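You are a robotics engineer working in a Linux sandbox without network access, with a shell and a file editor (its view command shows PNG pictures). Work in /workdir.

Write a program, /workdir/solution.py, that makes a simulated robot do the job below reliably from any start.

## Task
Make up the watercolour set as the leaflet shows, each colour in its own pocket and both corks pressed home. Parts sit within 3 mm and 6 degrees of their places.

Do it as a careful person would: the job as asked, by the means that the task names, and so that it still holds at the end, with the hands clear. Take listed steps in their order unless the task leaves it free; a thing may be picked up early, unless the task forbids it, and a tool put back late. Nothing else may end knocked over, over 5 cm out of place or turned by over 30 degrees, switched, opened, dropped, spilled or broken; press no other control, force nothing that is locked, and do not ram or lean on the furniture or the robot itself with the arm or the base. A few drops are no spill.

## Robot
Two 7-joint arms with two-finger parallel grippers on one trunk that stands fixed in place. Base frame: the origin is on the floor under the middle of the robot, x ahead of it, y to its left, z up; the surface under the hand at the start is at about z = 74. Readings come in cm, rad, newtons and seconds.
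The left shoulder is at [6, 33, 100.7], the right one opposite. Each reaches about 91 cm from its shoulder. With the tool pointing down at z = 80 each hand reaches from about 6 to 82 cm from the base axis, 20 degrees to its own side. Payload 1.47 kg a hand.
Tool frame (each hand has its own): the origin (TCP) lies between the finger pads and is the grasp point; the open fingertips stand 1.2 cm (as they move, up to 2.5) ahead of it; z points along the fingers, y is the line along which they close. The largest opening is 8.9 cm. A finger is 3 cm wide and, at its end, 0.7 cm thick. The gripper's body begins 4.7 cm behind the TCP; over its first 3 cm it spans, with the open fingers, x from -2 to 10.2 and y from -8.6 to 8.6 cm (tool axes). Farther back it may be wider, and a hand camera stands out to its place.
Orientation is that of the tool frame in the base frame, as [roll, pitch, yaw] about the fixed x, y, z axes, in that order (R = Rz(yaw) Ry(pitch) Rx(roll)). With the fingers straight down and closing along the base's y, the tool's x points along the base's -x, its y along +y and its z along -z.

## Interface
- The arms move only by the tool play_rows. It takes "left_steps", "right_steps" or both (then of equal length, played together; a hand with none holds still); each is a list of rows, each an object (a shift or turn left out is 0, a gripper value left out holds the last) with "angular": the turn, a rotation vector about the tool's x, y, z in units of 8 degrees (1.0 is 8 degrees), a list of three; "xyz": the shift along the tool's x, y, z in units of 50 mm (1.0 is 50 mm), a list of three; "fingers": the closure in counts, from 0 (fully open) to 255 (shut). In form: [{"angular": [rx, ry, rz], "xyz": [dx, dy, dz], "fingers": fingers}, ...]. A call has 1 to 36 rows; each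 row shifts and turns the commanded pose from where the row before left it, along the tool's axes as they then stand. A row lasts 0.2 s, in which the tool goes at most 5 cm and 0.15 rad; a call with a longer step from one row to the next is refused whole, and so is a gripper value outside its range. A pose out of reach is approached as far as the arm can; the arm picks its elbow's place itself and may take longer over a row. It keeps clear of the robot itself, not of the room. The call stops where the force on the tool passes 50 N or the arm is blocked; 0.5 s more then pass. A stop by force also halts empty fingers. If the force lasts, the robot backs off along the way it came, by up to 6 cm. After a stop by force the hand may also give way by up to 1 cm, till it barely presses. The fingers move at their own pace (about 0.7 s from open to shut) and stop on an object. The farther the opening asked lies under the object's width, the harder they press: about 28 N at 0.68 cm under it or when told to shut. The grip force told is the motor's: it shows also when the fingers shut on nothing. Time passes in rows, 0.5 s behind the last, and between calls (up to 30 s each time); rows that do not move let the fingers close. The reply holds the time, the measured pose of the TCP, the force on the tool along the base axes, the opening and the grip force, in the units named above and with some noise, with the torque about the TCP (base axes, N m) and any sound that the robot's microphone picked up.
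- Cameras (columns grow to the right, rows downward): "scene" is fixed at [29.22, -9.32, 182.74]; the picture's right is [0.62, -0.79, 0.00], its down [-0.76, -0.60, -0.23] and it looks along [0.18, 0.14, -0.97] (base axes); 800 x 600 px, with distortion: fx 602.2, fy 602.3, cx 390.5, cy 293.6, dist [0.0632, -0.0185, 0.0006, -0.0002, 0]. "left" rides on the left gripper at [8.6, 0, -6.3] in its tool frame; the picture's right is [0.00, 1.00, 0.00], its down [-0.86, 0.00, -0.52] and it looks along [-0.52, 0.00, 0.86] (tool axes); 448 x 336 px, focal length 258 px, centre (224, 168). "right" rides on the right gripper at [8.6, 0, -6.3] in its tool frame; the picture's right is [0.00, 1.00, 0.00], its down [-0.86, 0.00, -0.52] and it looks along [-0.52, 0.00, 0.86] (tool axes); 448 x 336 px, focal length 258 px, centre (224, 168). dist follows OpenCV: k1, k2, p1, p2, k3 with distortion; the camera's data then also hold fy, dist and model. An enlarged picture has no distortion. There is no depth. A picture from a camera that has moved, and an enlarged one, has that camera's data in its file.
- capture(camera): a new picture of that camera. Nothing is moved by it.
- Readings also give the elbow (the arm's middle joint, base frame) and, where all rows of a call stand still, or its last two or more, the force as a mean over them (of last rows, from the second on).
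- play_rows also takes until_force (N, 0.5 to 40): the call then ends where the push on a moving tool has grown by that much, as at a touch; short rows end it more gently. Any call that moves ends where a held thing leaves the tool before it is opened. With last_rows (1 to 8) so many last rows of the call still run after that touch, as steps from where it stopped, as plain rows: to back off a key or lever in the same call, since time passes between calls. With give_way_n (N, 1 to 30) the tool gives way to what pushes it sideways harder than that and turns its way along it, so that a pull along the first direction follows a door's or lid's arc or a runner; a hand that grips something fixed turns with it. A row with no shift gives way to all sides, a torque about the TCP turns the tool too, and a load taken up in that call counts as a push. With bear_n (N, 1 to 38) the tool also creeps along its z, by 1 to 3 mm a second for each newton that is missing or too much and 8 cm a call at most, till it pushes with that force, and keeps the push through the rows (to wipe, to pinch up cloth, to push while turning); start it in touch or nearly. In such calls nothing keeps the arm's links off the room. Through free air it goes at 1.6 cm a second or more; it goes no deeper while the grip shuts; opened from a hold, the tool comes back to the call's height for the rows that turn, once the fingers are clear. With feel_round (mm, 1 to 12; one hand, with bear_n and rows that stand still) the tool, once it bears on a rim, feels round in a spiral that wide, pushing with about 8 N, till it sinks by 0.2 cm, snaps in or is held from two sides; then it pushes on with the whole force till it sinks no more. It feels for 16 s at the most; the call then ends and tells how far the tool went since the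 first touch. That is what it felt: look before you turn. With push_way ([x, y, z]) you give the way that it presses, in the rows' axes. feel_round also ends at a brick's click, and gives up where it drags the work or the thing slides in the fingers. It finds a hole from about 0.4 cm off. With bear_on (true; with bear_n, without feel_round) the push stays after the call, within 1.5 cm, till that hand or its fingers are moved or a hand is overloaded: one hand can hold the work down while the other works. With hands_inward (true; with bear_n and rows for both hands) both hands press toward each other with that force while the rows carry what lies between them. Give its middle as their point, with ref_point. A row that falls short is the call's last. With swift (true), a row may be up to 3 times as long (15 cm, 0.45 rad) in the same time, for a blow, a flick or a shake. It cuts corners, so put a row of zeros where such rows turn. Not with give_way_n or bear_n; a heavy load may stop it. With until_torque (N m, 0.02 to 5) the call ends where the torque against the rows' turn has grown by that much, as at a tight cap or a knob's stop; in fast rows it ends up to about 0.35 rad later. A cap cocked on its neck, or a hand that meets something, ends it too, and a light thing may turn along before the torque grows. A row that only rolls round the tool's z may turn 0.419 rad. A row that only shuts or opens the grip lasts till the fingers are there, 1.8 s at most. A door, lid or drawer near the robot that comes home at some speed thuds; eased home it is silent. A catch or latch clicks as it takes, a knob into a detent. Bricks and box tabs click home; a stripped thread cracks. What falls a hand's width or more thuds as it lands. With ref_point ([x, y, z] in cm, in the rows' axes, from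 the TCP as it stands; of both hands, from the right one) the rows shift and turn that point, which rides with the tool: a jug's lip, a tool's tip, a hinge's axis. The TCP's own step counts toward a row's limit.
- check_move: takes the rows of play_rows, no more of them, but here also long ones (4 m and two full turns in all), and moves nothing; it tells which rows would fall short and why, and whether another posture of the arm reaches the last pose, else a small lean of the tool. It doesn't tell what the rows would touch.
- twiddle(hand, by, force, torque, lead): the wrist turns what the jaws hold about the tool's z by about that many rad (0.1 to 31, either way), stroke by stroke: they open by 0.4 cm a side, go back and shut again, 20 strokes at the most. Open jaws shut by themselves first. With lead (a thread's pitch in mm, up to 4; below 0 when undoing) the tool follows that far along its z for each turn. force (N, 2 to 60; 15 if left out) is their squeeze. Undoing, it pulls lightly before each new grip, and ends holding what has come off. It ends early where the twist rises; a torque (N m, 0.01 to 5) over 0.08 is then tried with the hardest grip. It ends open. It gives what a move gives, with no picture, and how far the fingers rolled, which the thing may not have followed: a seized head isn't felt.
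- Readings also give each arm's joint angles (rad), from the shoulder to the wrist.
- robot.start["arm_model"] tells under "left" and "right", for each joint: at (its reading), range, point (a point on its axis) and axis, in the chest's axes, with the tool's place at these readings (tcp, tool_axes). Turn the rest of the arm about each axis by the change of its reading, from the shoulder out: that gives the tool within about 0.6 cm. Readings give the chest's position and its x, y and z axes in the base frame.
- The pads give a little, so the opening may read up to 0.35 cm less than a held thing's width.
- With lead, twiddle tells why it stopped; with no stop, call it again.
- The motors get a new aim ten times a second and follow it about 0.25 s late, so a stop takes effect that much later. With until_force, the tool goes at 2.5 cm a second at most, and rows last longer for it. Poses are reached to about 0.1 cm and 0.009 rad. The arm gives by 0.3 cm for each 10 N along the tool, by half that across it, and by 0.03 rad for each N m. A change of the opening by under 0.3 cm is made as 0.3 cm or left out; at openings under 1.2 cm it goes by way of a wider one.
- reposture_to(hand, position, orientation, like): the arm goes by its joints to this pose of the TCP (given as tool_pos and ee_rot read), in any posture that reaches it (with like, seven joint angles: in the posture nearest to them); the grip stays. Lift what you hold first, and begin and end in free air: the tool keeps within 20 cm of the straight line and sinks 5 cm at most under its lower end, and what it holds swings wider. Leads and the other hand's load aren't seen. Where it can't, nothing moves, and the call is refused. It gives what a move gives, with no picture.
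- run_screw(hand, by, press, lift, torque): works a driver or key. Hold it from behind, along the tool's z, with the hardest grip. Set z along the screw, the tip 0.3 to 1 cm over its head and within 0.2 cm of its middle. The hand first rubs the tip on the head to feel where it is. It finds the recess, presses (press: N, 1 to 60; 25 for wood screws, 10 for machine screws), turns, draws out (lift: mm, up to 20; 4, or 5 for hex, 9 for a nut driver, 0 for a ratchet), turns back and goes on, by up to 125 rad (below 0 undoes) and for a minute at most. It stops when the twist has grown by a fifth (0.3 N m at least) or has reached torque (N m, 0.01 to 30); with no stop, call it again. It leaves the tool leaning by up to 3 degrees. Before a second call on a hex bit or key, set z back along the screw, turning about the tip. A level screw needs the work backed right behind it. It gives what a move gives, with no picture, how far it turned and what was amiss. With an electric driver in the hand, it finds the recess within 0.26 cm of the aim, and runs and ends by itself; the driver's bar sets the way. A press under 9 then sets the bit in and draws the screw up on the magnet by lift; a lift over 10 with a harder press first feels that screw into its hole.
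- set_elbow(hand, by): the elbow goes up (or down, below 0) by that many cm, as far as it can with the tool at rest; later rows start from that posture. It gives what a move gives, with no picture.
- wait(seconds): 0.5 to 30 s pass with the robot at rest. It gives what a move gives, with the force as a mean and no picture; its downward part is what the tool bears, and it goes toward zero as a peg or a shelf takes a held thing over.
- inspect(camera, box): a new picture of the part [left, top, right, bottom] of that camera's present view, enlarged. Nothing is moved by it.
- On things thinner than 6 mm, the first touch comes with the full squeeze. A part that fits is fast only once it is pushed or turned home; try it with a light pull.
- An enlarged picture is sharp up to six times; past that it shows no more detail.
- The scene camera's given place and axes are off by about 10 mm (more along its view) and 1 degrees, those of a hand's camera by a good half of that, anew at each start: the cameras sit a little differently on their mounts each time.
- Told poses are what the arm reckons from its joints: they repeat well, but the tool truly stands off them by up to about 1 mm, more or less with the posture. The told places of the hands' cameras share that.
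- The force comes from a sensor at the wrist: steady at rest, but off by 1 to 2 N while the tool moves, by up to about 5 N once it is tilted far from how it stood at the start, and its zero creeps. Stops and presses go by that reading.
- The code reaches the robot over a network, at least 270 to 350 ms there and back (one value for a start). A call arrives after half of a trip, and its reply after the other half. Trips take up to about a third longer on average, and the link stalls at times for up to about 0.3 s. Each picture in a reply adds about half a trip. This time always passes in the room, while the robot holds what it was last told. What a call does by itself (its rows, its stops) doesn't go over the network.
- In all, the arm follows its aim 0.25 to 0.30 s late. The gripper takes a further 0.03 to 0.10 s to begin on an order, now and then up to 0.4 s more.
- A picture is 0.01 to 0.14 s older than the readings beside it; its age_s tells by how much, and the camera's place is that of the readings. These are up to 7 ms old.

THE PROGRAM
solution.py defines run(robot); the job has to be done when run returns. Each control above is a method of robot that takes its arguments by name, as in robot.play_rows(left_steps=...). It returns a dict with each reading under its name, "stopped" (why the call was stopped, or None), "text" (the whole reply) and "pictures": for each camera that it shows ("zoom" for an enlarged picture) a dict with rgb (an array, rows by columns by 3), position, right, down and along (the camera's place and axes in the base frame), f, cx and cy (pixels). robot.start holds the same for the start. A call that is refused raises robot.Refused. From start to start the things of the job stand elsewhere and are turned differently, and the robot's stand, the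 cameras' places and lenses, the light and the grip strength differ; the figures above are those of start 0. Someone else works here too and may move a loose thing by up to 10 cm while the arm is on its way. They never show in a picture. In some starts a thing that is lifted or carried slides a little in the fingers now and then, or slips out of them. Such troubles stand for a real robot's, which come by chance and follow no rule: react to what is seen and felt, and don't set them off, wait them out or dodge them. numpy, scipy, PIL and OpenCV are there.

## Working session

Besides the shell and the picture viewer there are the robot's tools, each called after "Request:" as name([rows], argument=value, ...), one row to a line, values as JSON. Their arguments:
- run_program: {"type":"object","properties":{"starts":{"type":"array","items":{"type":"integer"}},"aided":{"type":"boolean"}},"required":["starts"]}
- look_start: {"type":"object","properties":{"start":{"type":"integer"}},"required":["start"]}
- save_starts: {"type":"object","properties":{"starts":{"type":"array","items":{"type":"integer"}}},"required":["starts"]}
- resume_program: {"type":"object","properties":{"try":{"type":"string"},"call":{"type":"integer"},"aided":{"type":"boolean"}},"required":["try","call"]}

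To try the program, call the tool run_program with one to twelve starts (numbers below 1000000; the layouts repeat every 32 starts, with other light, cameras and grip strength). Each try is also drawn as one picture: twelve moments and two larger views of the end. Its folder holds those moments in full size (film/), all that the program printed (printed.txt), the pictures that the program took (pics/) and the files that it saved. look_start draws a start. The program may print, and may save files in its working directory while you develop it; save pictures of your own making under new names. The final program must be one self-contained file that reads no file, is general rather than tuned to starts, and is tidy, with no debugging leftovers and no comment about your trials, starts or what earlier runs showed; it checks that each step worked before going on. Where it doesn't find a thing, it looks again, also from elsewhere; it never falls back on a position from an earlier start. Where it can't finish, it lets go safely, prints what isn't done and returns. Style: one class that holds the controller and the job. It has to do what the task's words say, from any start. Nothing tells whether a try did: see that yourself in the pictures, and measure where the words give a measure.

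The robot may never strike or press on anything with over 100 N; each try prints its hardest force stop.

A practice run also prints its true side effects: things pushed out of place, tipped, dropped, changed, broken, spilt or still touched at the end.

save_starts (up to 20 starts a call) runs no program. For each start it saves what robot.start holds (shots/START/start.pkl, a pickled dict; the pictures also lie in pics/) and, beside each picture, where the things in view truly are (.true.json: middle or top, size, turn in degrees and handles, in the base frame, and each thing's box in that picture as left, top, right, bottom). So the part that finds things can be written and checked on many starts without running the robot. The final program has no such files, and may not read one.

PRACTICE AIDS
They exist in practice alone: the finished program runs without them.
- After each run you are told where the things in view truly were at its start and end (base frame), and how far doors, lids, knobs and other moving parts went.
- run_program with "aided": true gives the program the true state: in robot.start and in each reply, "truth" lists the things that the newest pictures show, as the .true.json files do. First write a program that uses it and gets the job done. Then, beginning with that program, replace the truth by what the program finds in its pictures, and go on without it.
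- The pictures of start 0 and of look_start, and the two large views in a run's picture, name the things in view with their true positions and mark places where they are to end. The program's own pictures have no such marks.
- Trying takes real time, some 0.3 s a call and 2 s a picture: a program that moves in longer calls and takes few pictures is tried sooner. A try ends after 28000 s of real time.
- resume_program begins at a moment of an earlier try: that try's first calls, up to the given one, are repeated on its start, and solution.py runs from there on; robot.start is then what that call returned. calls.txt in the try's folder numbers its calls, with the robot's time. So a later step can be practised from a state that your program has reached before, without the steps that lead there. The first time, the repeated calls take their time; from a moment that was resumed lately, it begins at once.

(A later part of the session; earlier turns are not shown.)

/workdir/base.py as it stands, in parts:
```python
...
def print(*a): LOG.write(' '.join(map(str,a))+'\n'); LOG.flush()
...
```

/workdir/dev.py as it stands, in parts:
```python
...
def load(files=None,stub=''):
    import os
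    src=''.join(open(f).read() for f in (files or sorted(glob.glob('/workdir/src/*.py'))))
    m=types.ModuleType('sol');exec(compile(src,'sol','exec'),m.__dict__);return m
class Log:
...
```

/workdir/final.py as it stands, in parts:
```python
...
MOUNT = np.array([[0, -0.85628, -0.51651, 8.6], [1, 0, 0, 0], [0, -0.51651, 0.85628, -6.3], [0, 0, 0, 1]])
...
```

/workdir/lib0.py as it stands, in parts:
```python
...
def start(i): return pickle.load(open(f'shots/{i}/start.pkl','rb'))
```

Request:
run_program(starts=[69,72,73,75,82,85,91,93,95,65,68,81])

```text
start 69: the program ran to its end; ended at 595 s after 300 calls; force stops 0; side effects: none; picture: runs/021_start69/film.png
truly, at the start (base frame, cm): beech paint block middle [57.9, -7.5, 76.1], turned 87.0 degrees; yellow paint pan middle [44.5, -10.4, 74.9], turned -54.0 degrees; orange paint pan middle [37.6, 4.3, 74.9], turned -162.0 degrees; red paint pan middle [54.0, 13.0, 74.9], turned 46.0 degrees; pink paint pan middle [44.4, 1.1, 74.9], turned -78.0 degrees; purple paint pan middle [47.5, 29.9, 74.9], turned -75.0 degrees; blue paint pan middle [68.9, 26.9, 74.9], turned 110.0 degrees; green paint pan middle [44.1, 16.0, 74.9], turned 177.0 degrees; black paint pan middle [37.3, -6.7, 74.9], turned 104.0 degrees; teal water jar middle [49.4, -43.0, 76.0], turned -89.0 degrees; grey water jar middle [44.9, -56.7, 76.0], turned -67.0 degrees; mixing dish middle [44.2, -28.0, 74.9], turned -2.0 degrees; wash brush middle [61.4, -39.8, 80.9], turned -80.0 degrees; cork stopper middle [58.8, -31.6, 75.0], turned 142.0 degrees; cork stopper middle [37.5, -14.2, 75.0], turned 153.0 degrees; drilled brush block middle [61.4, -39.8, 75.5], turned -80.0 degrees
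truly, at the end (base frame, cm): beech paint block middle [57.9, -7.5, 76.1], turned 87.0 degrees; yellow paint pan middle [53.9, -18.9, 76.7], turned -93.0 degrees; orange paint pan middle [54.2, -14.9, 76.7], turned -93.0 degrees; red paint pan middle [54.4, -10.9, 76.7], turned 87.0 degrees; pink paint pan middle [54.6, -6.9, 76.7], turned -94.0 degrees; purple paint pan middle [60.7, -19.3, 76.7], turned -94.0 degrees; blue paint pan middle [61.0, -15.3, 76.7], turned 87.0 degrees; green paint pan middle [61.2, -11.3, 76.7], turned 87.0 degrees; black paint pan middle [61.3, -7.3, 76.7], turned 86.0 degrees; teal water jar middle [54.7, -1.7, 77.8], turned -28.0 degrees; grey water jar middle [55.0, 4.3, 77.8], turned 17.0 degrees; mixing dish middle [61.9, -1.3, 76.7], turned 35.0 degrees; wash brush middle [62.2, 4.7, 82.1], turned -45.0 degrees; cork stopper middle [54.7, -1.7, 80.0], turned -157.0 degrees; cork stopper middle [55.0, 4.3, 80.0], turned 159.0 degrees; drilled brush block middle [61.4, -39.8, 75.5], turned -80.0 degrees
The set is made up.

start 72: the program ran to its end; ended at 3468 s after 1271 calls; force stops 0; side effects: none; picture: runs/021_start72/film.png
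truly, at the start (base frame, cm): beech paint block middle [59.7, -1.7, 76.1], turned -178.0 degrees; yellow paint pan middle [43.3, 12.2, 74.9], turned 52.0 degrees; orange paint pan middle [45.3, 24.2, 74.9], turned -59.0 degrees; red paint pan middle [64.3, 13.2, 74.9], turned -25.0 degrees; pink paint pan middle [48.9, 55.1, 74.9], turned 73.0 degrees; purple paint pan middle [54.5, 26.1, 74.9], turned -138.0 degrees; blue paint pan middle [50.2, 15.4, 74.9], turned 85.0 degrees; green paint pan middle [59.5, 49.9, 74.9], turned -115.0 degrees; black paint pan middle [60.4, 26.9, 74.9], turned -87.0 degrees; teal water jar middle [57.5, -35.6, 76.0], turned -123.0 degrees; grey water jar middle [90.8, -11.6, 76.0], turned 26.0 degrees; mixing dish middle [53.9, -25.0, 74.9], turned -26.0 degrees; wash brush middle [66.8, -15.6, 80.9], turned -66.0 degrees; cork stopper middle [67.4, -29.3, 75.0], turned -114.0 degrees; cork stopper middle [43.1, -19.4, 75.0], turned -108.0 degrees; drilled brush block middle [66.8, -15.6, 75.5], turned -66.0 degrees
truly, at the end (base frame, cm): beech paint block middle [59.7, -1.7, 76.1], turned -178.0 degrees; yellow paint pan middle [71.4, -4.6, 76.7], turned 2.0 degrees; orange paint pan middle [67.4, -4.7, 76.7], turned -178.0 degrees; red paint pan middle [64.3, 13.2, 74.9], turned -25.0 degrees; pink paint pan middle [48.9, 55.1, 74.9], turned 73.0 degrees; purple paint pan middle [54.5, 26.1, 74.9], turned -138.0 degrees; blue paint pan middle [50.2, 15.4, 74.9], turned 85.0 degrees; green paint pan middle [59.5, 49.9, 74.9], turned -115.0 degrees; black paint pan middle [60.4, 26.9, 74.9], turned -87.0 degrees; teal water jar middle [54.3, -5.5, 77.8], turned -83.0 degrees; grey water jar middle [48.3, -5.7, 77.8],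 turned 0.0 degrees; mixing dish middle [53.2, 1.7, 76.7], turned 16.0 degrees; wash brush middle [47.2, 1.4, 82.1], turned -42.0 degrees; cork stopper middle [54.3, -5.5, 80.0], turned -88.0 degrees; cork stopper middle [48.3, -5.7, 80.0], turned -94.0 degrees
Not done: red pan, pink pan, purple pan, blue pan, green pan, black pan

start 73: the program ran to its end; ended at 654 s after 301 calls; force stops 0; side effects: none; picture: runs/021_start73/film.png
truly, at the start (base frame, cm): beech paint block middle [68.0, 2.8, 76.1], turned 88.0 degrees; yellow paint pan middle [55.9, -2.1, 74.9], turned 8.0 degrees; orange paint pan middle [39.2, 5.7, 74.9], turned -107.0 degrees; red paint pan middle [60.0, 34.2, 74.9], turned -78.0 degrees; pink paint pan middle [45.4, 34.8, 74.9], turned -98.0 degrees; purple paint pan middle [54.3, 3.6, 74.9], turned -71.0 degrees; blue paint pan middle [46.4, 24.7, 74.9], turned -152.0 degrees; green paint pan middle [45.4, 10.9, 74.9], turned -94.0 degrees; black paint pan middle [47.1, 42.8, 74.9], turned 14.0 degrees; teal water jar middle [56.7, -38.7, 76.0], turned -132.0 degrees; grey water jar middle [43.2, -48.7, 76.0], turned -99.0 degrees; mixing dish middle [60.3, -24.2, 74.9], turned -20.0 degrees; wash brush middle [72.8, -25.2, 80.9], turned -120.0 degrees; cork stopper middle [51.4, -11.9, 75.0], turned -150.0 degrees; cork stopper middle [40.1, -12.7, 75.0], turned 85.0 degrees; drilled brush block middle [72.8, -25.2, 75.5], turned -120.0 degrees
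truly, at the end (base frame, cm): beech paint block middle [68.0, 2.8, 76.1], turned 88.0 degrees; yellow paint pan middle [64.2, -8.7, 76.7], turned -92.0 degrees; orange paint pan middle [64.4, -4.7, 76.7], turned -92.0 degrees; red paint pan middle [64.5, -0.7, 76.7], turned -92.0 degrees; pink paint pan middle [64.6, 3.3, 76.7], turned 88.0 degrees; purple paint pan middle [71.0, -8.9, 76.7], turned -92.0 degrees; blue paint pan middle [71.2, -4.9, 76.7], turned -92.0 degrees; green paint pan middle [71.3, -0.9, 76.7], turned -92.0 degrees; black paint pan middle [71.5, 3.1, 76.7], turned -92.0 degrees; teal water jar middle [64.6, 8.6, 77.8], turned -74.0 degrees; grey water jar middle [64.9, 14.5, 77.8], turned -22.0 degrees; mixing dish middle [71.8, 9.0, 76.7], turned 21.0 degrees; wash brush middle [72.0, 15.1, 82.1], turned -90.0 degrees; cork stopper middle [64.6, 8.6, 80.0], turned -154.0 degrees; cork stopper middle [64.9, 14.5, 80.0], turned 136.0 degrees
The set is made up.

start 75: the program ran to its end; ended at 715 s after 333 calls; force stops 0; side effects: none; picture: runs/021_start75/film.png
truly, at the start (base frame, cm): beech paint block middle [67.7, -6.5, 76.1], turned -94.0 degrees; yellow paint pan middle [65.1, 39.4, 74.9], turned -82.0 degrees; orange paint pan middle [69.5, 31.6, 74.9], turned -116.0 degrees; red paint pan middle [55.9, -17.8, 74.9], turned -109.0 degrees; pink paint pan middle [61.5, 19.0, 74.9], turned -65.0 degrees; purple paint pan middle [61.3, 32.3, 74.9], turned 161.0 degrees; blue paint pan middle [64.6, 12.1, 74.9], turned 81.0 degrees; green paint pan middle [54.0, 9.7, 74.9], turned 30.0 degrees; black paint pan middle [58.5, 43.8, 74.9], turned -57.0 degrees; teal water jar middle [58.9, -36.4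, 76.0], turned 93.0 degrees; grey water jar middle [55.0, -6.3, 76.0], turned -16.0 degrees; mixing dish middle [56.3, -47.2, 74.9], turned -159.0 degrees; wash brush middle [78.2, -33.1, 80.9], turned -104.0 degrees; cork stopper middle [48.2, 7.5, 75.0], turned 163.0 degrees; cork stopper middle [83.0, -16.6, 75.0], turned 151.0 degrees
truly, at the end (base frame, cm): beech paint block middle [67.8, -6.5, 76.1], turned -94.0 degrees; yellow paint pan middle [72.0, 4.9, 76.7], turned 86.0 degrees; orange paint pan middle [71.7, 0.8, 76.7], turned -93.0 degrees; red paint pan middle [71.4, -3.1, 76.7], turned -94.0 degrees; pink paint pan middle [71.1, -7.1, 76.7], turned -94.0 degrees; purple paint pan middle [65.2, 5.3, 76.7], turned 87.0 degrees; blue paint pan middle [64.9, 1.3, 76.7], turned 87.0 degrees; green paint pan middle [64.7, -2.7, 76.7], turned -94.0 degrees; black paint pan middle [64.4, -6.7, 76.7], turned -94.0 degrees; teal water jar middle [71.1, -12.3, 77.8], turned 145.0 degrees; grey water jar middle [70.7, -18.3, 77.8], turned 149.0 degrees; mixing dish middle [63.8, -12.6, 76.7], turned -96.0 degrees; wash brush middle [63.4, -18.6, 82.1], turned -90.0 degrees; cork stopper middle [71.1, -12.3, 80.0], turned 137.0 degrees; cork stopper middle [70.7, -18.3, 80.0], turned 151.0 degrees
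The set is made up.

start 82: the program ran to its end; ended at 574 s after 278 calls; force stops 0; side effects: none; picture: runs/021_start82/film.png
truly, at the start (base frame, cm): beech paint block middle [69.4, 6.6, 76.1], turned -90.0 degrees; yellow paint pan middle [56.0, 13.2, 74.9], turned 76.0 degrees; orange paint pan middle [48.8, 39.0, 74.9], turned 46.0 degrees; red paint pan middle [63.5, 29.5, 74.9], turned -101.0 degrees; pink paint pan middle [55.5, 25.0, 74.9], turned 78.0 degrees; purple paint pan middle [49.9, 2.7, 74.9], turned 52.0 degrees; blue paint pan middle [48.5, 15.8, 74.9], turned 88.0 degrees; green paint pan middle [74.0, 26.2, 74.9], turned -62.0 degrees; black paint pan middle [55.0, 38.2, 74.9], turned -168.0 degrees; teal water jar middle [54.5, -4.7, 76.0], turned 78.0 degrees; grey water jar middle [62.1, -29.4, 76.0], turned -101.0 degrees; mixing dish middle [58.7, -15.9, 74.9], turned 138.0 degrees; wash brush middle [69.5, -20.4, 80.9], turned -92.0 degrees; cork stopper middle [88.2, -20.7, 75.0], turned 142.0 degrees; cork stopper middle [71.3, -27.6, 75.0], turned -88.0 degrees; drilled brush block middle [69.5, -20.4, 75.5], turned -92.0 degrees
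truly, at the end (base frame, cm): beech paint block middle [69.5, 6.6, 76.1], turned -90.0 degrees; yellow paint pan middle [73.0, 18.1, 76.7], turned 90.0 degrees; orange paint pan middle [72.9, 14.1, 76.7], turned -90.0 degrees; red paint pan middle [72.9, 10.1, 76.7], turned 90.0 degrees; pink paint pan middle [72.9, 6.1, 76.7], turned -90.0 degrees; purple paint pan middle [66.2, 18.1, 76.7], turned 90.0 degrees; blue paint pan middle [66.2, 14.2, 76.7], turned 90.0 degrees; green paint pan middle [66.1, 10.2, 76.7], turned -91.0 degrees; black paint pan middle [66.1, 6.2, 76.7], turned 89.0 degrees; teal water jar middle [73.1, 1.0, 77.8], turned 105.0 degrees; grey water jar middle [73.0, -5.0, 77.8], turned -67.0 degrees; mixing dish middle [65.9, 0.2, 76.7], turned 165.0 degrees; wash brush middle [65.8, -5.8, 82.1], turned -78.0 degrees; cork stopper middle [73.0, -5.0, 80.0], turned 157.0 degrees; cork stopper middle [73.1, 1.0, 80.0], turned -126.0 degrees
The set is made up.

start 85: the program ran to its end; ended at 725 s after 337 calls; force stops 0; side effects: none; picture: runs/021_start85/film.png
truly, at the start (base frame, cm): beech paint block middle [68.6, -10.9, 76.1], turned -87.0 degrees; yellow paint pan middle [54.9, -5.1, 74.9], turned -122.0 degrees; orange paint pan middle [78.5, 21.3, 74.9], turned -63.0 degrees; red paint pan middle [61.8, 9.8, 74.9], turned 120.0 degrees; pink paint pan middle [52.3, 37.0, 74.9], turned -80.0 degrees; purple paint pan middle [47.4, 22.1, 74.9], turned -41.0 degrees; blue paint pan middle [65.4, 28.7, 74.9], turned 83.0 degrees; green paint pan middle [82.2, 3.2, 74.9], turned 105.0 degrees; black paint pan middle [48.5, 27.9, 74.9], turned -117.0 degrees; teal water jar middle [63.3, -33.7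, 76.0], turned -87.0 degrees; grey water jar middle [66.5, -48.0, 76.0], turned 167.0 degrees; mixing dish middle [55.9, -12.3, 74.9], turned 16.0 degrees; wash brush middle [74.9, -37.7, 80.9], turned -120.0 degrees; cork stopper middle [62.0, -39.1, 75.0], turned -93.0 degrees; cork stopper middle [50.6, -19.5, 75.0], turned 153.0 degrees; drilled brush block middle [74.9, -37.7, 75.5], turned -120.0 degrees
truly, at the end (base frame, cm): beech paint block middle [68.7, -10.9, 76.1], turned -87.0 degrees; yellow paint pan middle [71.6, 0.8, 76.7], turned -87.0 degrees; orange paint pan middle [71.8, -3.1, 76.7], turned -87.0 degrees; red paint pan middle [72.0, -7.1, 76.7], turned 93.0 degrees; pink paint pan middle [72.1, -11.1, 76.7], turned -87.0 degrees; purple paint pan middle [64.7, 0.6, 76.7], turned -87.0 degrees; blue paint pan middle [65.0, -3.4, 76.7], turned 93.0 degrees; green paint pan middle [65.1, -7.5, 76.7], turned -87.0 degrees; black paint pan middle [65.4, -11.5, 76.7], turned -87.0 degrees; teal water jar middle [72.6, -16.3, 77.8], turned -133.0 degrees; grey water jar middle [72.9, -22.3, 77.8], turned -119.0 degrees; mixing dish middle [65.5, -17.4, 76.7], turned 51.0 degrees; wash brush middle [65.7, -23.4, 82.1], turned -108.0 degrees; cork stopper middle [72.9, -22.3, 80.0], turned -77.0 degrees; cork stopper middle [72.6, -16.3, 80.0], turned 150.0 degrees; drilled brush block middle [74.9, -37.7, 75.5], turned -120.0 degrees
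The set is made up.

start 91: the program ran to its end; ended at 529 s after 265 calls; force stops 0; side effects: none; picture: runs/021_start91/film.png
truly, at the start (base frame, cm): beech paint block middle [56.4, -2.0, 76.1], turned -85.0 degrees; yellow paint pan middle [42.0, 13.3, 74.9], turned -37.0 degrees; orange paint pan middle [37.6, 46.9, 74.9], turned -132.0 degrees; red paint pan middle [41.6, 1.3, 74.9], turned -70.0 degrees; pink paint pan middle [41.0, 22.7, 74.9], turned -26.0 degrees; purple paint pan middle [48.6, 19.1, 74.9], turned 34.0 degrees; blue paint pan middle [65.3, 17.1, 74.9], turned -74.0 degrees; green paint pan middle [38.9, 30.9, 74.9], turned -78.0 degrees; black paint pan middle [45.0, 42.6, 74.9], turned 106.0 degrees; teal water jar middle [44.4, -22.1, 76.0], turned -128.0 degrees; grey water jar middle [37.1, -5.5, 76.0], turned 164.0 degrees; mixing dish middle [35.8, -14.1, 74.9], turned -74.0 degrees; wash brush middle [70.6, -16.0, 80.9], turned -94.0 degrees; cork stopper middle [43.9, -7.4, 75.0], turned -152.0 degrees; cork stopper middle [36.3, -40.7, 75.0], turned -153.0 degrees; drilled brush block middle [70.6, -16.0, 75.5], turned -94.0 degrees
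truly, at the end (base frame, cm): beech paint block middle [56.5, -2.0, 76.1], turned -85.0 degrees; yellow paint pan middle [58.9, 9.9, 76.7], turned -85.0 degrees; orange paint pan middle [59.2, 5.8, 76.7], turned 95.0 degrees; red paint pan middle [59.6, 1.9, 76.7], turned -85.0 degrees; pink paint pan middle [59.9, -2.1, 76.7], turned -85.0 degrees; purple paint pan middle [52.1, 9.3, 76.7], turned 95.0 degrees; blue paint pan middle [52.5, 5.3, 76.7], turned -85.0 degrees; green paint pan middle [52.8, 1.3, 76.7], turned -85.0 degrees; black paint pan middle [53.1, -2.6, 76.7], turned 95.0 degrees; teal water jar middle [60.6, -7.3, 77.8], turned -125.0 degrees; grey water jar middle [61.1, -13.2, 77.8], turned 160.0 degrees; mixing dish middle [53.4, -8.6, 76.7], turned -49.0 degrees; wash brush middle [53.9, -14.6, 82.1], turned -87.0 degrees; cork stopper middle [60.6, -7.3, 80.0], turned -140.0 degrees; cork stopper middle [61.1, -13.2, 80.0], turned -118.0 degrees
The set is made up.

start 93: the program ran to its end; ended at 519 s after 256 calls; force stops 0; side effects: none; picture: runs/021_start93/film.png
truly, at the start (base frame, cm): beech paint block middle [63.9, 0.8, 76.1], turned -87.0 degrees; yellow paint pan middle [62.4, 31.5, 74.9], turned -130.0 degrees; orange paint pan middle [62.2, 48.8, 74.9], turned -106.0 degrees; red paint pan middle [71.3, 29.0, 74.9], turned 34.0 degrees; pink paint pan middle [54.3, 32.3, 74.9], turned 17.0 degrees; purple paint pan middle [45.7, 2.3, 74.9], turned 117.0 degrees; blue paint pan middle [51.1, -6.2, 74.9], turned -107.0 degrees; green paint pan middle [51.0, 22.7, 74.9], turned -130.0 degrees; black paint pan middle [58.1, 25.3, 74.9], turned -130.0 degrees; teal water jar middle [49.1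, 14.8, 76.0], turned 172.0 degrees; grey water jar middle [76.6, -2.1, 76.0], turned -43.0 degrees; mixing dish middle [65.8, -43.3, 74.9], turned -149.0 degrees; wash brush middle [60.6, -29.6, 80.9], turned -110.0 degrees; cork stopper middle [55.0, -22.0, 75.0], turned 76.0 degrees; cork stopper middle [51.6, -14.1, 75.0], turned 93.0 degrees; drilled brush block middle [60.6, -29.6, 75.5], turned -110.0 degrees
truly, at the end (base frame, cm): beech paint block middle [63.9, 0.8, 76.1], turned -87.0 degrees; yellow paint pan middle [66.7, 12.5, 76.7], turned -87.0 degrees; orange paint pan middle [67.0, 8.6, 76.7], turned 93.0 degrees; red paint pan middle [67.1, 4.5, 76.7], turned -87.0 degrees; pink paint pan middle [67.3, 0.5, 76.7], turned -88.0 degrees; purple paint pan middle [59.9, 12.2, 76.7], turned 93.0 degrees; blue paint pan middle [60.1, 8.2, 76.7], turned -87.0 degrees; green paint pan middle [60.4, 4.2, 76.7], turned 93.0 degrees; black paint pan middle [60.6, 0.2, 76.7], turned 93.0 degrees; teal water jar middle [67.8, -4.6, 77.8], turned 134.0 degrees; grey water jar middle [68.1, -10.6, 77.8], turned -17.0 degrees; mixing dish middle [60.6, -5.8, 76.7], turned -83.0 degrees; wash brush middle [60.9, -11.7, 82.1], turned -93.0 degrees; cork stopper middle [68.1, -10.6, 80.0], turned 68.0 degrees; cork stopper middle [67.8, -4.6, 80.0], turned 90.0 degrees; drilled brush block middle [60.6, -29.6, 75.5], turned -110.0 degrees
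The set is made up.

start 95: the program ran to its end; ended at 585 s after 280 calls; force stops 0; side effects: none; picture: runs/021_start95/film.png
truly, at the start (base frame, cm): beech paint block middle [65.5, -17.2, 76.1], turned -70.0 degrees; yellow paint pan middle [64.0, 10.5, 74.9], turned -179.0 degrees; orange paint pan middle [45.8, 7.6, 74.9], turned 149.0 degrees; red paint pan middle [46.2, 1.4, 74.9], turned -58.0 degrees; pink paint pan middle [55.5, 14.1, 74.9], turned -109.0 degrees; purple paint pan middle [69.1, 6.2, 74.9], turned 100.0 degrees; blue paint pan middle [76.9, 26.0, 74.9], turned 59.0 degrees; green paint pan middle [44.0, 15.5, 74.9], turned 65.0 degrees; black paint pan middle [62.7, 19.9, 74.9], turned -31.0 degrees; teal water jar middle [48.6, -45.8, 76.0], turned -175.0 degrees; grey water jar middle [43.4, -28.5, 76.0], turned 40.0 degrees; mixing dish middle [56.9, -56.9, 74.9], turned 165.0 degrees; wash brush middle [72.7, -39.6, 80.9], turned -80.0 degrees; cork stopper middle [55.1, -44.1, 75.0], turned -69.0 degrees; cork stopper middle [44.3, -16.7, 75.0], turned 78.0 degrees; drilled brush block middle [72.7, -39.6, 75.5], turned -80.0 degrees
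truly, at the end (base frame, cm): beech paint block middle [65.5, -17.2, 76.1], turned -70.0 degrees; yellow paint pan middle [64.8, -5.2, 76.7], turned 110.0 degrees; orange paint pan middle [66.2, -8.9, 76.7], turned 110.0 degrees; red paint pan middle [67.5, -12.6, 76.7], turned 109.0 degrees; pink paint pan middle [68.9, -16.4, 76.7], turned 110.0 degrees; purple paint pan middle [58.4, -7.4, 76.7], turned 110.0 degrees; blue paint pan middle [59.7, -11.2, 76.7], turned -70.0 degrees; green paint pan middle [61.1, -15.0, 76.7], turned 110.0 degrees; black paint pan middle [62.5, -18.7, 76.7], turned -70.0 degrees; teal water jar middle [70.8, -21.2, 77.8], turned -135.0 degrees; grey water jar middle [72.8, -26.9, 77.8], turned 8.0 degrees; mixing dish middle [64.3, -24.4, 76.7], turned 169.0 degrees; wash brush middle [66.3, -30.0, 82.1], turned -72.0 degrees; cork stopper middle [70.8, -21.2, 80.0], turned -46.0 degrees; cork stopper middle [72.8, -26.9, 80.0], turned 74.0 degrees; drilled brush block middle [72.7, -39.6, 75.5], turned -80.0 degrees
The set is made up.

start 65: the program ran to its end; ended at 575 s after 274 calls; force stops 0; side effects: none; picture: runs/021_start65/film.png
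truly, at the start (base frame, cm): beech paint block middle [72.3, 24.3, 76.1], turned -93.0 degrees; yellow paint pan middle [47.3, 49.2, 74.9], turned 24.0 degrees; orange paint pan middle [42.8, 18.5, 74.9], turned -174.0 degrees; red paint pan middle [57.8, 18.1, 74.9], turned 149.0 degrees; pink paint pan middle [48.0, 38.8, 74.9], turned 112.0 degrees; purple paint pan middle [42.8, -11.3, 74.9], turned -71.0 degrees; blue paint pan middle [44.0, 8.3, 74.9], turned -109.0 degrees; green paint pan middle [41.5, 28.0, 74.9], turned 30.0 degrees; black paint pan middle [49.8, 27.5, 74.9], turned 41.0 degrees; teal water jar middle [50.1, -16.6, 76.0], turned -173.0 degrees; grey water jar middle [71.6, -15.9, 76.0], turned -44.0 degrees; mixing dish middle [48.1, -27.1, 74.9], turned -83.0 degrees; wash brush middle [60.3, -24.3, 80.9], turned -88.0 degrees; cork stopper middle [52.3, 7.4, 75.0], turned -126.0 degrees; cork stopper middle [56.5, -6.8, 75.0], turned -53.0 degrees; drilled brush block middle [60.3, -24.3, 75.5], turned -88.0 degrees
truly, at the end (base frame, cm): beech paint block middle [72.3, 24.3, 76.1], turned -93.0 degrees; yellow paint pan middle [76.4, 35.7, 76.7], turned 87.0 degrees; orange paint pan middle [76.2, 31.7, 76.7], turned -93.0 degrees; red paint pan middle [75.9, 27.7, 76.7], turned 86.0 degrees; pink paint pan middle [75.7, 23.7, 76.7], turned 87.0 degrees; purple paint pan middle [69.5, 36.0, 76.7], turned -93.0 degrees; blue paint pan middle [69.4, 32.0, 76.7], turned 86.0 degrees; green paint pan middle [69.2, 28.0, 76.7], turned -93.0 degrees; black paint pan middle [68.9, 24.0, 76.7], turned -93.0 degrees; teal water jar middle [75.7, 18.5, 77.8], turned -122.0 degrees; grey water jar middle [75.3, 12.5, 77.8], turned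 21.0 degrees; mixing dish middle [68.4, 18.0, 76.7], turned -56.0 degrees; wash brush middle [68.0, 12.1, 82.1], turned -60.0 degrees; cork stopper middle [75.3, 12.5, 80.0], turned -114.0 degrees; cork stopper middle [75.7, 18.5, 80.0], turned -26.0 degrees; drilled brush block middle [60.3, -24.3, 75.5], turned -88.0 degrees
The set is made up.

start 68: the program ran to its end; ended at 631 s after 306 calls; force stops 0; side effects: none; picture: runs/021_start68/film.png
truly, at the start (base frame, cm): beech paint block middle [64.4, -7.2, 76.1], turned -177.0 degrees; yellow paint pan middle [74.9, 22.5, 74.9], turned 88.0 degrees; orange paint pan middle [61.9, 21.5, 74.9], turned 95.0 degrees; red paint pan middle [71.1, 4.7, 74.9], turned 64.0 degrees; pink paint pan middle [78.9, 38.3, 74.9], turned 57.0 degrees; purple paint pan middle [43.9, 12.6, 74.9], turned 84.0 degrees; blue paint pan middle [43.3, -7.6, 74.9], turned 18.0 degrees; green paint pan middle [61.2, 31.7, 74.9], turned -150.0 degrees; black paint pan middle [55.7, 9.0, 74.9], turned -57.0 degrees; teal water jar middle [46.1, -34.8, 76.0], turned -37.0 degrees; grey water jar middle [74.5, -32.2, 76.0], turned -117.0 degrees; mixing dish middle [48.9, -52.1, 74.9], turned 120.0 degrees; wash brush middle [65.3, -25.3, 80.9], turned -106.0 degrees; cork stopper middle [54.6, -30.8, 75.0], turned 0.0 degrees; cork stopper middle [72.3, -40.7, 75.0], turned -92.0 degrees; drilled brush block middle [65.3, -25.3, 75.5], turned -106.0 degrees
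truly, at the end (base frame, cm): beech paint block middle [64.5, -7.2, 76.1], turned -177.0 degrees; orange paint pan middle [72.2, -10.1, 76.7], turned -177.0 degrees; red paint pan middle [68.3, -10.3, 76.7], turned 3.0 degrees; pink paint pan middle [64.3, -10.6, 76.7], turned 3.0 degrees; blue paint pan middle [71.9, -3.3, 76.7], turned 3.0 degrees; green paint pan middle [67.9, -3.6, 76.7], turned -177.0 degrees; black paint pan middle [63.9, -3.7, 76.7], turned 3.0 degrees; teal water jar middle [59.1, -11.0, 77.8], turned -13.0 degrees; grey water jar middle [53.1, -11.4, 77.8], turned -93.0 degrees; mixing dish middle [57.9, -3.9, 76.7], turned -156.0 degrees; wash brush middle [51.9, -4.2, 82.1], turned -81.0 degrees; cork stopper middle [53.1, -11.4, 80.0], turned 22.0 degrees; cork stopper middle [59.1, -11.0, 80.0], turned -62.0 degrees
The set is made up.

start 81: the program ran to its end; ended at 578 s after 283 calls; force stops 0; side effects: none; picture: runs/021_start81/film.png
truly, at the start (base frame, cm): beech paint block middle [61.9, -13.6, 76.1], turned -96.0 degrees; yellow paint pan middle [53.6, 9.1, 74.9], turned -110.0 degrees; orange paint pan middle [66.5, 14.6, 74.9], turned 145.0 degrees; red paint pan middle [39.3, 18.4, 74.9], turned -109.0 degrees; pink paint pan middle [44.1, 28.3, 74.9], turned 9.0 degrees; purple paint pan middle [45.5, 0.4, 74.9], turned -159.0 degrees; blue paint pan middle [52.9, 22.2, 74.9], turned 163.0 degrees; green paint pan middle [59.0, 20.1, 74.9], turned 32.0 degrees; black paint pan middle [43.2, 34.6, 74.9], turned -164.0 degrees; teal water jar middle [48.2, -25.5, 76.0], turned 169.0 degrees; grey water jar middle [46.6, -14.7, 76.0], turned -72.0 degrees; mixing dish middle [38.3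, -36.6, 74.9], turned 16.0 degrees; wash brush middle [52.1, -36.7, 80.9], turned -121.0 degrees; cork stopper middle [41.2, -49.9, 75.0], turned -55.0 degrees; cork stopper middle [67.0, -38.3, 75.0], turned 178.0 degrees; drilled brush block middle [52.1, -36.7, 75.5], turned -121.0 degrees
truly, at the end (base frame, cm): beech paint block middle [61.9, -13.6, 76.1], turned -96.0 degrees; yellow paint pan middle [66.6, -2.5, 76.7], turned -97.0 degrees; orange paint pan middle [66.2, -6.4, 76.7], turned 83.0 degrees; red paint pan middle [65.7, -10.4, 76.7], turned -96.0 degrees; pink paint pan middle [65.3, -14.4, 76.7], turned 84.0 degrees; purple paint pan middle [59.9, -1.7, 76.7], turned -97.0 degrees; blue paint pan middle [59.4, -5.7, 76.7], turned 83.0 degrees; green paint pan middle [58.9, -9.7, 76.7], turned -96.0 degrees; black paint pan middle [58.5, -13.7, 76.7], turned 84.0 degrees; teal water jar middle [65.0, -19.5, 77.8], turned 157.0 degrees; grey water jar middle [64.3, -25.5, 77.8], turned -44.0 degrees; mixing dish middle [57.7, -19.5, 76.7], turned 67.0 degrees; wash brush middle [57.0, -25.5, 82.1], turned -108.0 degrees; cork stopper middle [64.3, -25.5, 80.0], turned -22.0 degrees; cork stopper middle [65.0, -19.5, 80.0], turned -164.0 degrees; drilled brush block middle [52.1, -36.6, 75.5], turned -121.0 degrees
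The set is made up.
```

```bash
cd /workdir && sed -n 1,75p runs/021_start72/out.txt | cut -c1-230; grep -c . runs/021_start72/out.txt
```

```text
[2 7s] get_ready left (-1.83 0.47 1.81 1.74 -0.45 1.52 0.03)
[4 14s] get_ready right (-1.83 0.47 1.82 1.75 -0.46 1.52 0.04)
[9 24s]     get_ready left (-1.84 0.47 1.81 1.75 -0.45 1.52 0.03)
[14 35s]     get_ready left (-1.83 0.47 1.82 1.75 -0.46 1.52 0.04)
[15 38s]   travel FAILED left [ 62.81   8.   107.42   0.     0.66] [ 62.79   7.94 106.73   0.     0.67] (-1.67 -0.15 2.10 1.90 -0.29 0.59 0.67)
[20 47s]     get_ready left (-1.83 0.47 1.81 1.74 -0.45 1.52 0.04)
[21 49s]   travel FAILED left [ 50.  48. 108.   0.   0.] [ 49.95  47.94 107.09   0.     0.  ] (-1.83 0.47 1.81 1.75 -0.45 1.52 0.04)
[42 100s]   get_ready right (-1.84 0.47 1.82 1.75 -0.46 1.52 0.04)
[47 114s]     get_ready left (-1.83 0.47 1.82 1.75 -0.46 1.52 0.04)
[48 117s]   travel FAILED left [48.31  7.38 94.24 -0.87  0.52] [48.29  7.5  93.26 -0.88  0.52] (-1.39 0.42 1.88 2.45 -0.49 0.37 -0.04)
[53 131s]     get_ready left (-1.84 0.47 1.82 1.75 -0.46 1.52 0.04)
[54 135s]   travel FAILED left [48.31  1.68 94.24  0.87  0.52] [48.05  1.84 93.2   0.88  0.53] (-1.76 -0.30 2.53 1.86 -0.39 1.12 1.86)
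[59 148s]       get_ready left (-1.83 0.47 1.82 1.75 -0.45 1.52 0.04)
[60 150s]     travel FAILED left [46.41 45.43 98.47  0.3   0.31] [46.25 45.23 97.36  0.3   0.31] (-2.34 0.70 2.19 2.42 -0.77 0.97 0.58)
[62 153s]     observe (green pan <59.60 49.75 74.00 y65.8 t0.0> )
[64 157s]     observe (black pan <60.13 26.63 74.00 y93.9 t0.0> ) (yellow pan <43.28 12.12 74.00 y51.2 t0.0> ) (purple pan <54.27 25.82 74.00 y42.2 t0.0> ) (blue pan <50.10 15.32 74.00 y85.1 t0.0> ) (orange pan <45.29 24.16 74.00 
[66 161s]     observe (purple pan <54.61 25.78 74.00 y41.9 t0.0> ) (blue pan <50.39 15.24 74.00 y84.2 t0.0> ) (black pan <60.50 26.59 74.00 y92.6 t0.0> )
[69 170s]     get_ready left (-1.83 0.47 1.82 1.75 -0.45 1.52 0.03)
[71 173s]     observe (teal jar <57.57 -35.59 74.00 y-0.5 t0.0> ) (second cork <43.22 -19.33 74.00 y-8.4 t0.0> ) (dish <53.92 -24.98 74.00 y4.9 t0.0> )
[73 176s]     observe (holder <66.80 -15.60 74.00 y24.2 t0.0> ) (dish <53.90 -24.99 74.00 y0.1 t0.0> ) (first cork <67.46 -29.25 74.00 y3.0 t0.0> )
[75 181s]     observe (teal jar <57.54 -35.60 74.00 y0.4 t0.0> ) (dish <53.90 -25.00 74.00 y-5.9 t0.0> )
[77 184s]     observe (teal jar <57.55 -35.63 74.00 y-6.2 t0.0> ) (first cork <67.39 -29.32 74.00 y-2.6 t0.0> )
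[77 184s]   search pink pan False
[77 184s] cpu 19.26
[77 184s] block <59.69 -1.64 74.00 y-177.5 t0.0> 
[77 184s] leaflet <80.25 21.50 74.00 y-2.0 t0.0> 
[77 184s] left [ 0.18  0.14 -2.36] [ 0.41  0.33 -0.23] [173.48 142.54 106.75]
[77 184s] right [ 0.32 -0.1   0.35] [-0.79 -0.11  0.25] [178.24 141.24  98.19]
[77 184s] yellow pan <43.28 12.12 74.00 y51.2 t0.0> 
[77 184s] orange pan <45.29 24.16 74.00 y120.9 t0.0> 
[77 184s] red pan <64.01 13.21 74.00 y153.4 t0.0> 
[77 184s] pink pan None 
[77 184s] purple pan <54.61 25.78 74.00 y41.9 t0.0> 
[77 184s] blue pan <50.39 15.24 74.00 y84.2 t0.0> 
[77 184s] green pan <59.60 49.75 74.00 y65.8 t0.0> 
[77 184s] black pan <60.50 26.59 74.00 y92.6 t0.0> 
[77 184s] teal jar <57.55 -35.63 74.00 y-6.2 t0.0> 
[77 184s] grey jar <90.72 -11.59 74.00 y-6.4 t0.0> 
[77 184s] first cork <67.39 -29.32 74.00 y-2.6 t0.0> 
[77 184s] second cork <43.22 -19.33 74.00 y-8.4 t0.0> 
[77 184s] dish <53.90 -25.00 74.00 y-5.9 t0.0> 
[77 184s] brush None 
[77 184s] holder <66.80 -15.60 74.00 y24.2 t0.0> 
[77 184s] survey
[77 184s] plan yellow pan {cost:0.19 hand:right grasp:{turn:0.00 tilt:0.10 height:0.95 ahead:0.21 width:3.60} play:1.40 heading:0.89 put_heading:0.04 goal:None}
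[79 191s]   observe (blue pan <50.19 15.43 74.00 y85.6 t0.0> ) (yellow pan <43.27 12.16 74.00 y51.7 t0.0> )
[83 198s]   take yellow pan True 3.60
[83 198s] pick yellow pan True 3.60 (yellow pan <-0.32 0.00 3.50 y0.0 t6.0>)
[85 202s]   locate_load True [-0.24 -0.    3.49] (0.99 -0.00 0.10) <71.48 -4.65 79.15 y2.6 t0.1> 
[86 202s]   locate_block True <59.63 -1.68 73.90 y-177.5 t0.1> 
[88 209s]   lower_in yellow pan True 0.02
[91 212s]   locate_block True <59.67 -1.69 73.93 y-177.5 t0.1> 
[91 212s] insert yellow pan True 
[91 212s] plan orange pan {cost:0.56 hand:right grasp:{turn:0.00 tilt:0.00 height:0.95 ahead:0.00 width:3.60} play:1.40 heading:2.11 put_heading:0.04 goal:None}
[93 217s]   observe (orange pan <45.30 24.22 74.00 y121.2 t0.0> )
[97 225s]   take orange pan True 3.60
[97 225s] pick orange pan True 3.60 (orange pan <0.00 0.00 3.38 y0.0 t0.0>)
[99 230s]   locate_load True [-0.04 -0.    3.57] (1.00 -0.00 0.00) <67.40 -4.76 78.88 y2.7 t0.0> 
[100 230s]   locate_block True <59.65 -1.66 73.92 y-177.5 t0.1> 
[102 236s]   lower_in orange pan True 0.02
[105 240s]   locate_block True <59.65 -1.67 73.93 y-177.5 t0.0> 
[105 240s] insert orange pan True 
[105 240s] plan red pan {cost:0.83 hand:left grasp:{turn:0.00 tilt:0.00 height:0.95 ahead:0.00 width:3.60} play:1.40 heading:-0.46 put_heading:0.04 goal:None}
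[108 250s]   get_ready right (-1.83 0.46 1.81 1.75 -0.45 1.52 0.03)
[111 262s]     get_ready left (-1.83 0.47 1.81 1.74 -0.45 1.53 0.03)
[112 267s]   travel FAILED left [64.01 13.21 82.38 -0.46  0.  ] [63.65 13.08 81.1  -0.47 -0.  ] (-0.39 0.94 1.03 1.52 -0.85 1.17 0.33)
[112 267s] pick red pan False 5.00 None
[112 267s] plan red pan {cost:0.13 hand:left grasp:{turn:0.00 tilt:0.00 height:0.95 ahead:0.00 width:3.60} play:1.40 heading:-0.46 put_heading:0.04 goal:None}
[114 268s]   observe (red pan <64.36 13.19 74.00 y154.3 t0.0> )
[118 276s]     holding LOST 4.40
[119 277s]   take red pan False 4.40
[119 277s] pick red pan False 4.40 None
[126 301s]       get_ready left (-1.83 0.47 1.82 1.75 -0.46 1.52 0.04)
[127 304s]     travel FAILED left [65.43 11.54 86.98 -0.93  0.  ] [65.21 11.61 85.82 -0.93 -0.  ] (-0.32 0.94 1.06 1.37 -0.82 1.30 -0.16)
[131 312s]     fit_fallen red pan 0.71 [64.24 13.12 74.9 ] [0. 0. 1.]
675
```

```bash
cd /workdir && cat > t52.py <<'E'
from dev import *
from scipy.spatial.transform import Rotation as R
import sys
m=load()
def rel(p,r,h):
    T=np.eye(4);T[:3,:3]=R.from_euler('xyz',r[h+'_ee_rot']).as_matrix();T[:3,3]=r[h+'_tool_pos']
    C=np.eye(4);C[:3,:3]=np.c_[p['right'],p['down'],p['along']];C[:3,3]=p['position']
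    M=np.linalg.inv(T)@C
    return M[:3,3],R.from_matrix(m.MOUNT[:3,:3].T@M[:3,:3]).as_rotvec()*100
G=Log('021_start72',m)
for h in ('left','right'): print(h,rel(G.start['pictures'][h],G.start,h),G.start['pictures'][h]['f'])
r=dict(G.start)
for e in G.L[1:24]:
    r.update(e['reply'])
    if e['control']=='capture':
        h=e['args']['camera'];p=e['reply']['pictures'][h];print(e['n'],h,*rel(p,r,h),p['f'],e['state']['bias'][h],p.get('age_s'))
    else: print(e['n'],e['control'],r['left_tool_pos'],r['left_ee_rot'],r['left_contact_force'],e['reply']['stopped'])
print(G.L[7]['reply']['text'][:1500])
E
python3 t52.py
```

```text
left (array([ 8.04, -0.03, -5.1 ]), array([-0.04, -0.09, -0.15])) 258.2
right (array([ 8.61,  0.02, -6.32]), array([ 0.03,  0.03, -0.12])) 258.2
1 play_rows [45.08, 40.0, 109.99] [-3.14, 0.0, 3.14] [0.1, -0.3, 0.0] None
2 reposture_to [50.03, 48.05, 108.02] [3.138, 0.002, 0.002] [0.0, -0.3, 0.1] None
3 play_rows [50.05, 48.0, 108.01] [3.14, 0.002, 0.0] [-0.3, 0.0, 0.1] None
4 reposture_to [50.04, 47.96, 108.02] [3.14, 0.002, 0.0] [-0.3, 0.1, 0.3] None
5 play_rows [47.93, 40.05, 108.19] [3.138, -0.544, 0.005] [-0.3, 0.6, -0.4] None
6 left [ 7.82  0.07 -5.14] [-0.31  0.13 -0.09] 258.2 [0. 0. 0.] 0.035
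7 play_rows [64.85, 36.03, 108.77] [-3.138, -0.66, 0.0] [-0.3, 0.6, -0.4] None
8 play_rows [45.02, 39.97, 110.28] [-3.136, -0.665, 0.0] [-0.7, 0.2, -0.4] None
9 reposture_to [50.02, 48.02, 108.03] [3.138, -0.002, -0.004] [0.0, 0.0, 0.0] None
10 play_rows [64.83, 35.96, 107.46] [3.138, -0.66, 0.003] [-0.5, 0.3, -0.4] None
11 left [ 7.81  0.01 -5.18] [-0.07  0.09 -0.25] 258.2 [-0.03 -0.03 -0.42] 0.025
12 play_rows [62.71, 7.9, 108.69] [3.138, -0.661, 0.004] [-0.5, 0.2, -0.3] None
13 play_rows [45.1, 40.21, 110.79] [3.136, -0.662, 0.005] [-0.5, 0.4, -0.4] None
14 reposture_to [50.0, 48.03, 108.06] [3.138, -0.002, 0.002] [-0.1, -0.3, 0.0] None
15 play_rows [62.8, 7.97, 107.43] [3.142, -0.665, 0.004] [-0.2, 0.5, -0.4] None
16 play_rows [45.98, 10.21, 108.91] [3.14, -0.543, -0.002] [-0.3, 0.1, -0.6] None
17 left [ 7.84  0.09 -5.14] [-0.35 -0.03 -0.23] 258.2 [-0.01 -0.03 -0.7 ] 0.02
18 play_rows [50.18, 48.19, 109.29] [-3.14, 0.0, -0.005] [-0.3, -0.2, 0.2] None
19 play_rows [45.05, 39.99, 110.94] [-3.138, -0.004, -0.003] [-0.4, 0.1, 0.2] None
20 reposture_to [49.98, 47.95, 108.01] [3.14, 0.003, 0.0] [-0.2, -0.3, 0.2] None
21 play_rows [49.98, 47.99, 107.99] [-3.142, 0.002, 0.0] [-0.2, 0.0, -0.1] None
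22 play_rows [49.98, 47.98, 107.99] [-3.142, 0.002, 0.0] [-0.5, 0.0, 0.2] None
23 right [ 8.66 -0.03 -6.3 ] [-0.24 -0.   -0.18] 258.2 [0. 0. 0.] 0.047
t: 19.3
left_tool_pos: [64.85, 36.03, 108.77]
left_ee_rot: [-3.138, -0.66, 0.0]
left_contact_force: [-0.3, 0.6, -0.4]
left_moment: [-0.08, -0.07, -0.06]
left_opening: 8.88
left_grasp_force: 0.1
left_joint angles: [-1.737, 0.356, 1.796, 2.018, -0.597, 0.592, 0.353]
left_elbow: [9.49, 42.8, 128.62]
right_tool_pos: [50.03, -48.0, 108.0]
right_ee_rot: [3.14, 0.0, 0.0]
right_contact_force: [-0.1, 0.4, 0.1]
right_moment: [-0.07, -0.01, -0.01]
right_opening: 8.88
right_grasp_force: 0.1
right_joint angles: [-1.831, 0.469, 1.815, 1.747, -0.457, 1.524, 0.037]
right_elbow: [7.8, -45.99, 127.39]
left joints allow a turn about the tool's z of: [3.665, -2.967]
chest position: [-0.01, -0.01, 100.7]
chest axes: [[1.0, -0.0001, 0.0], [0.0001, 1.0, 0.0], [0.0, 0.0, 1.0]]
```

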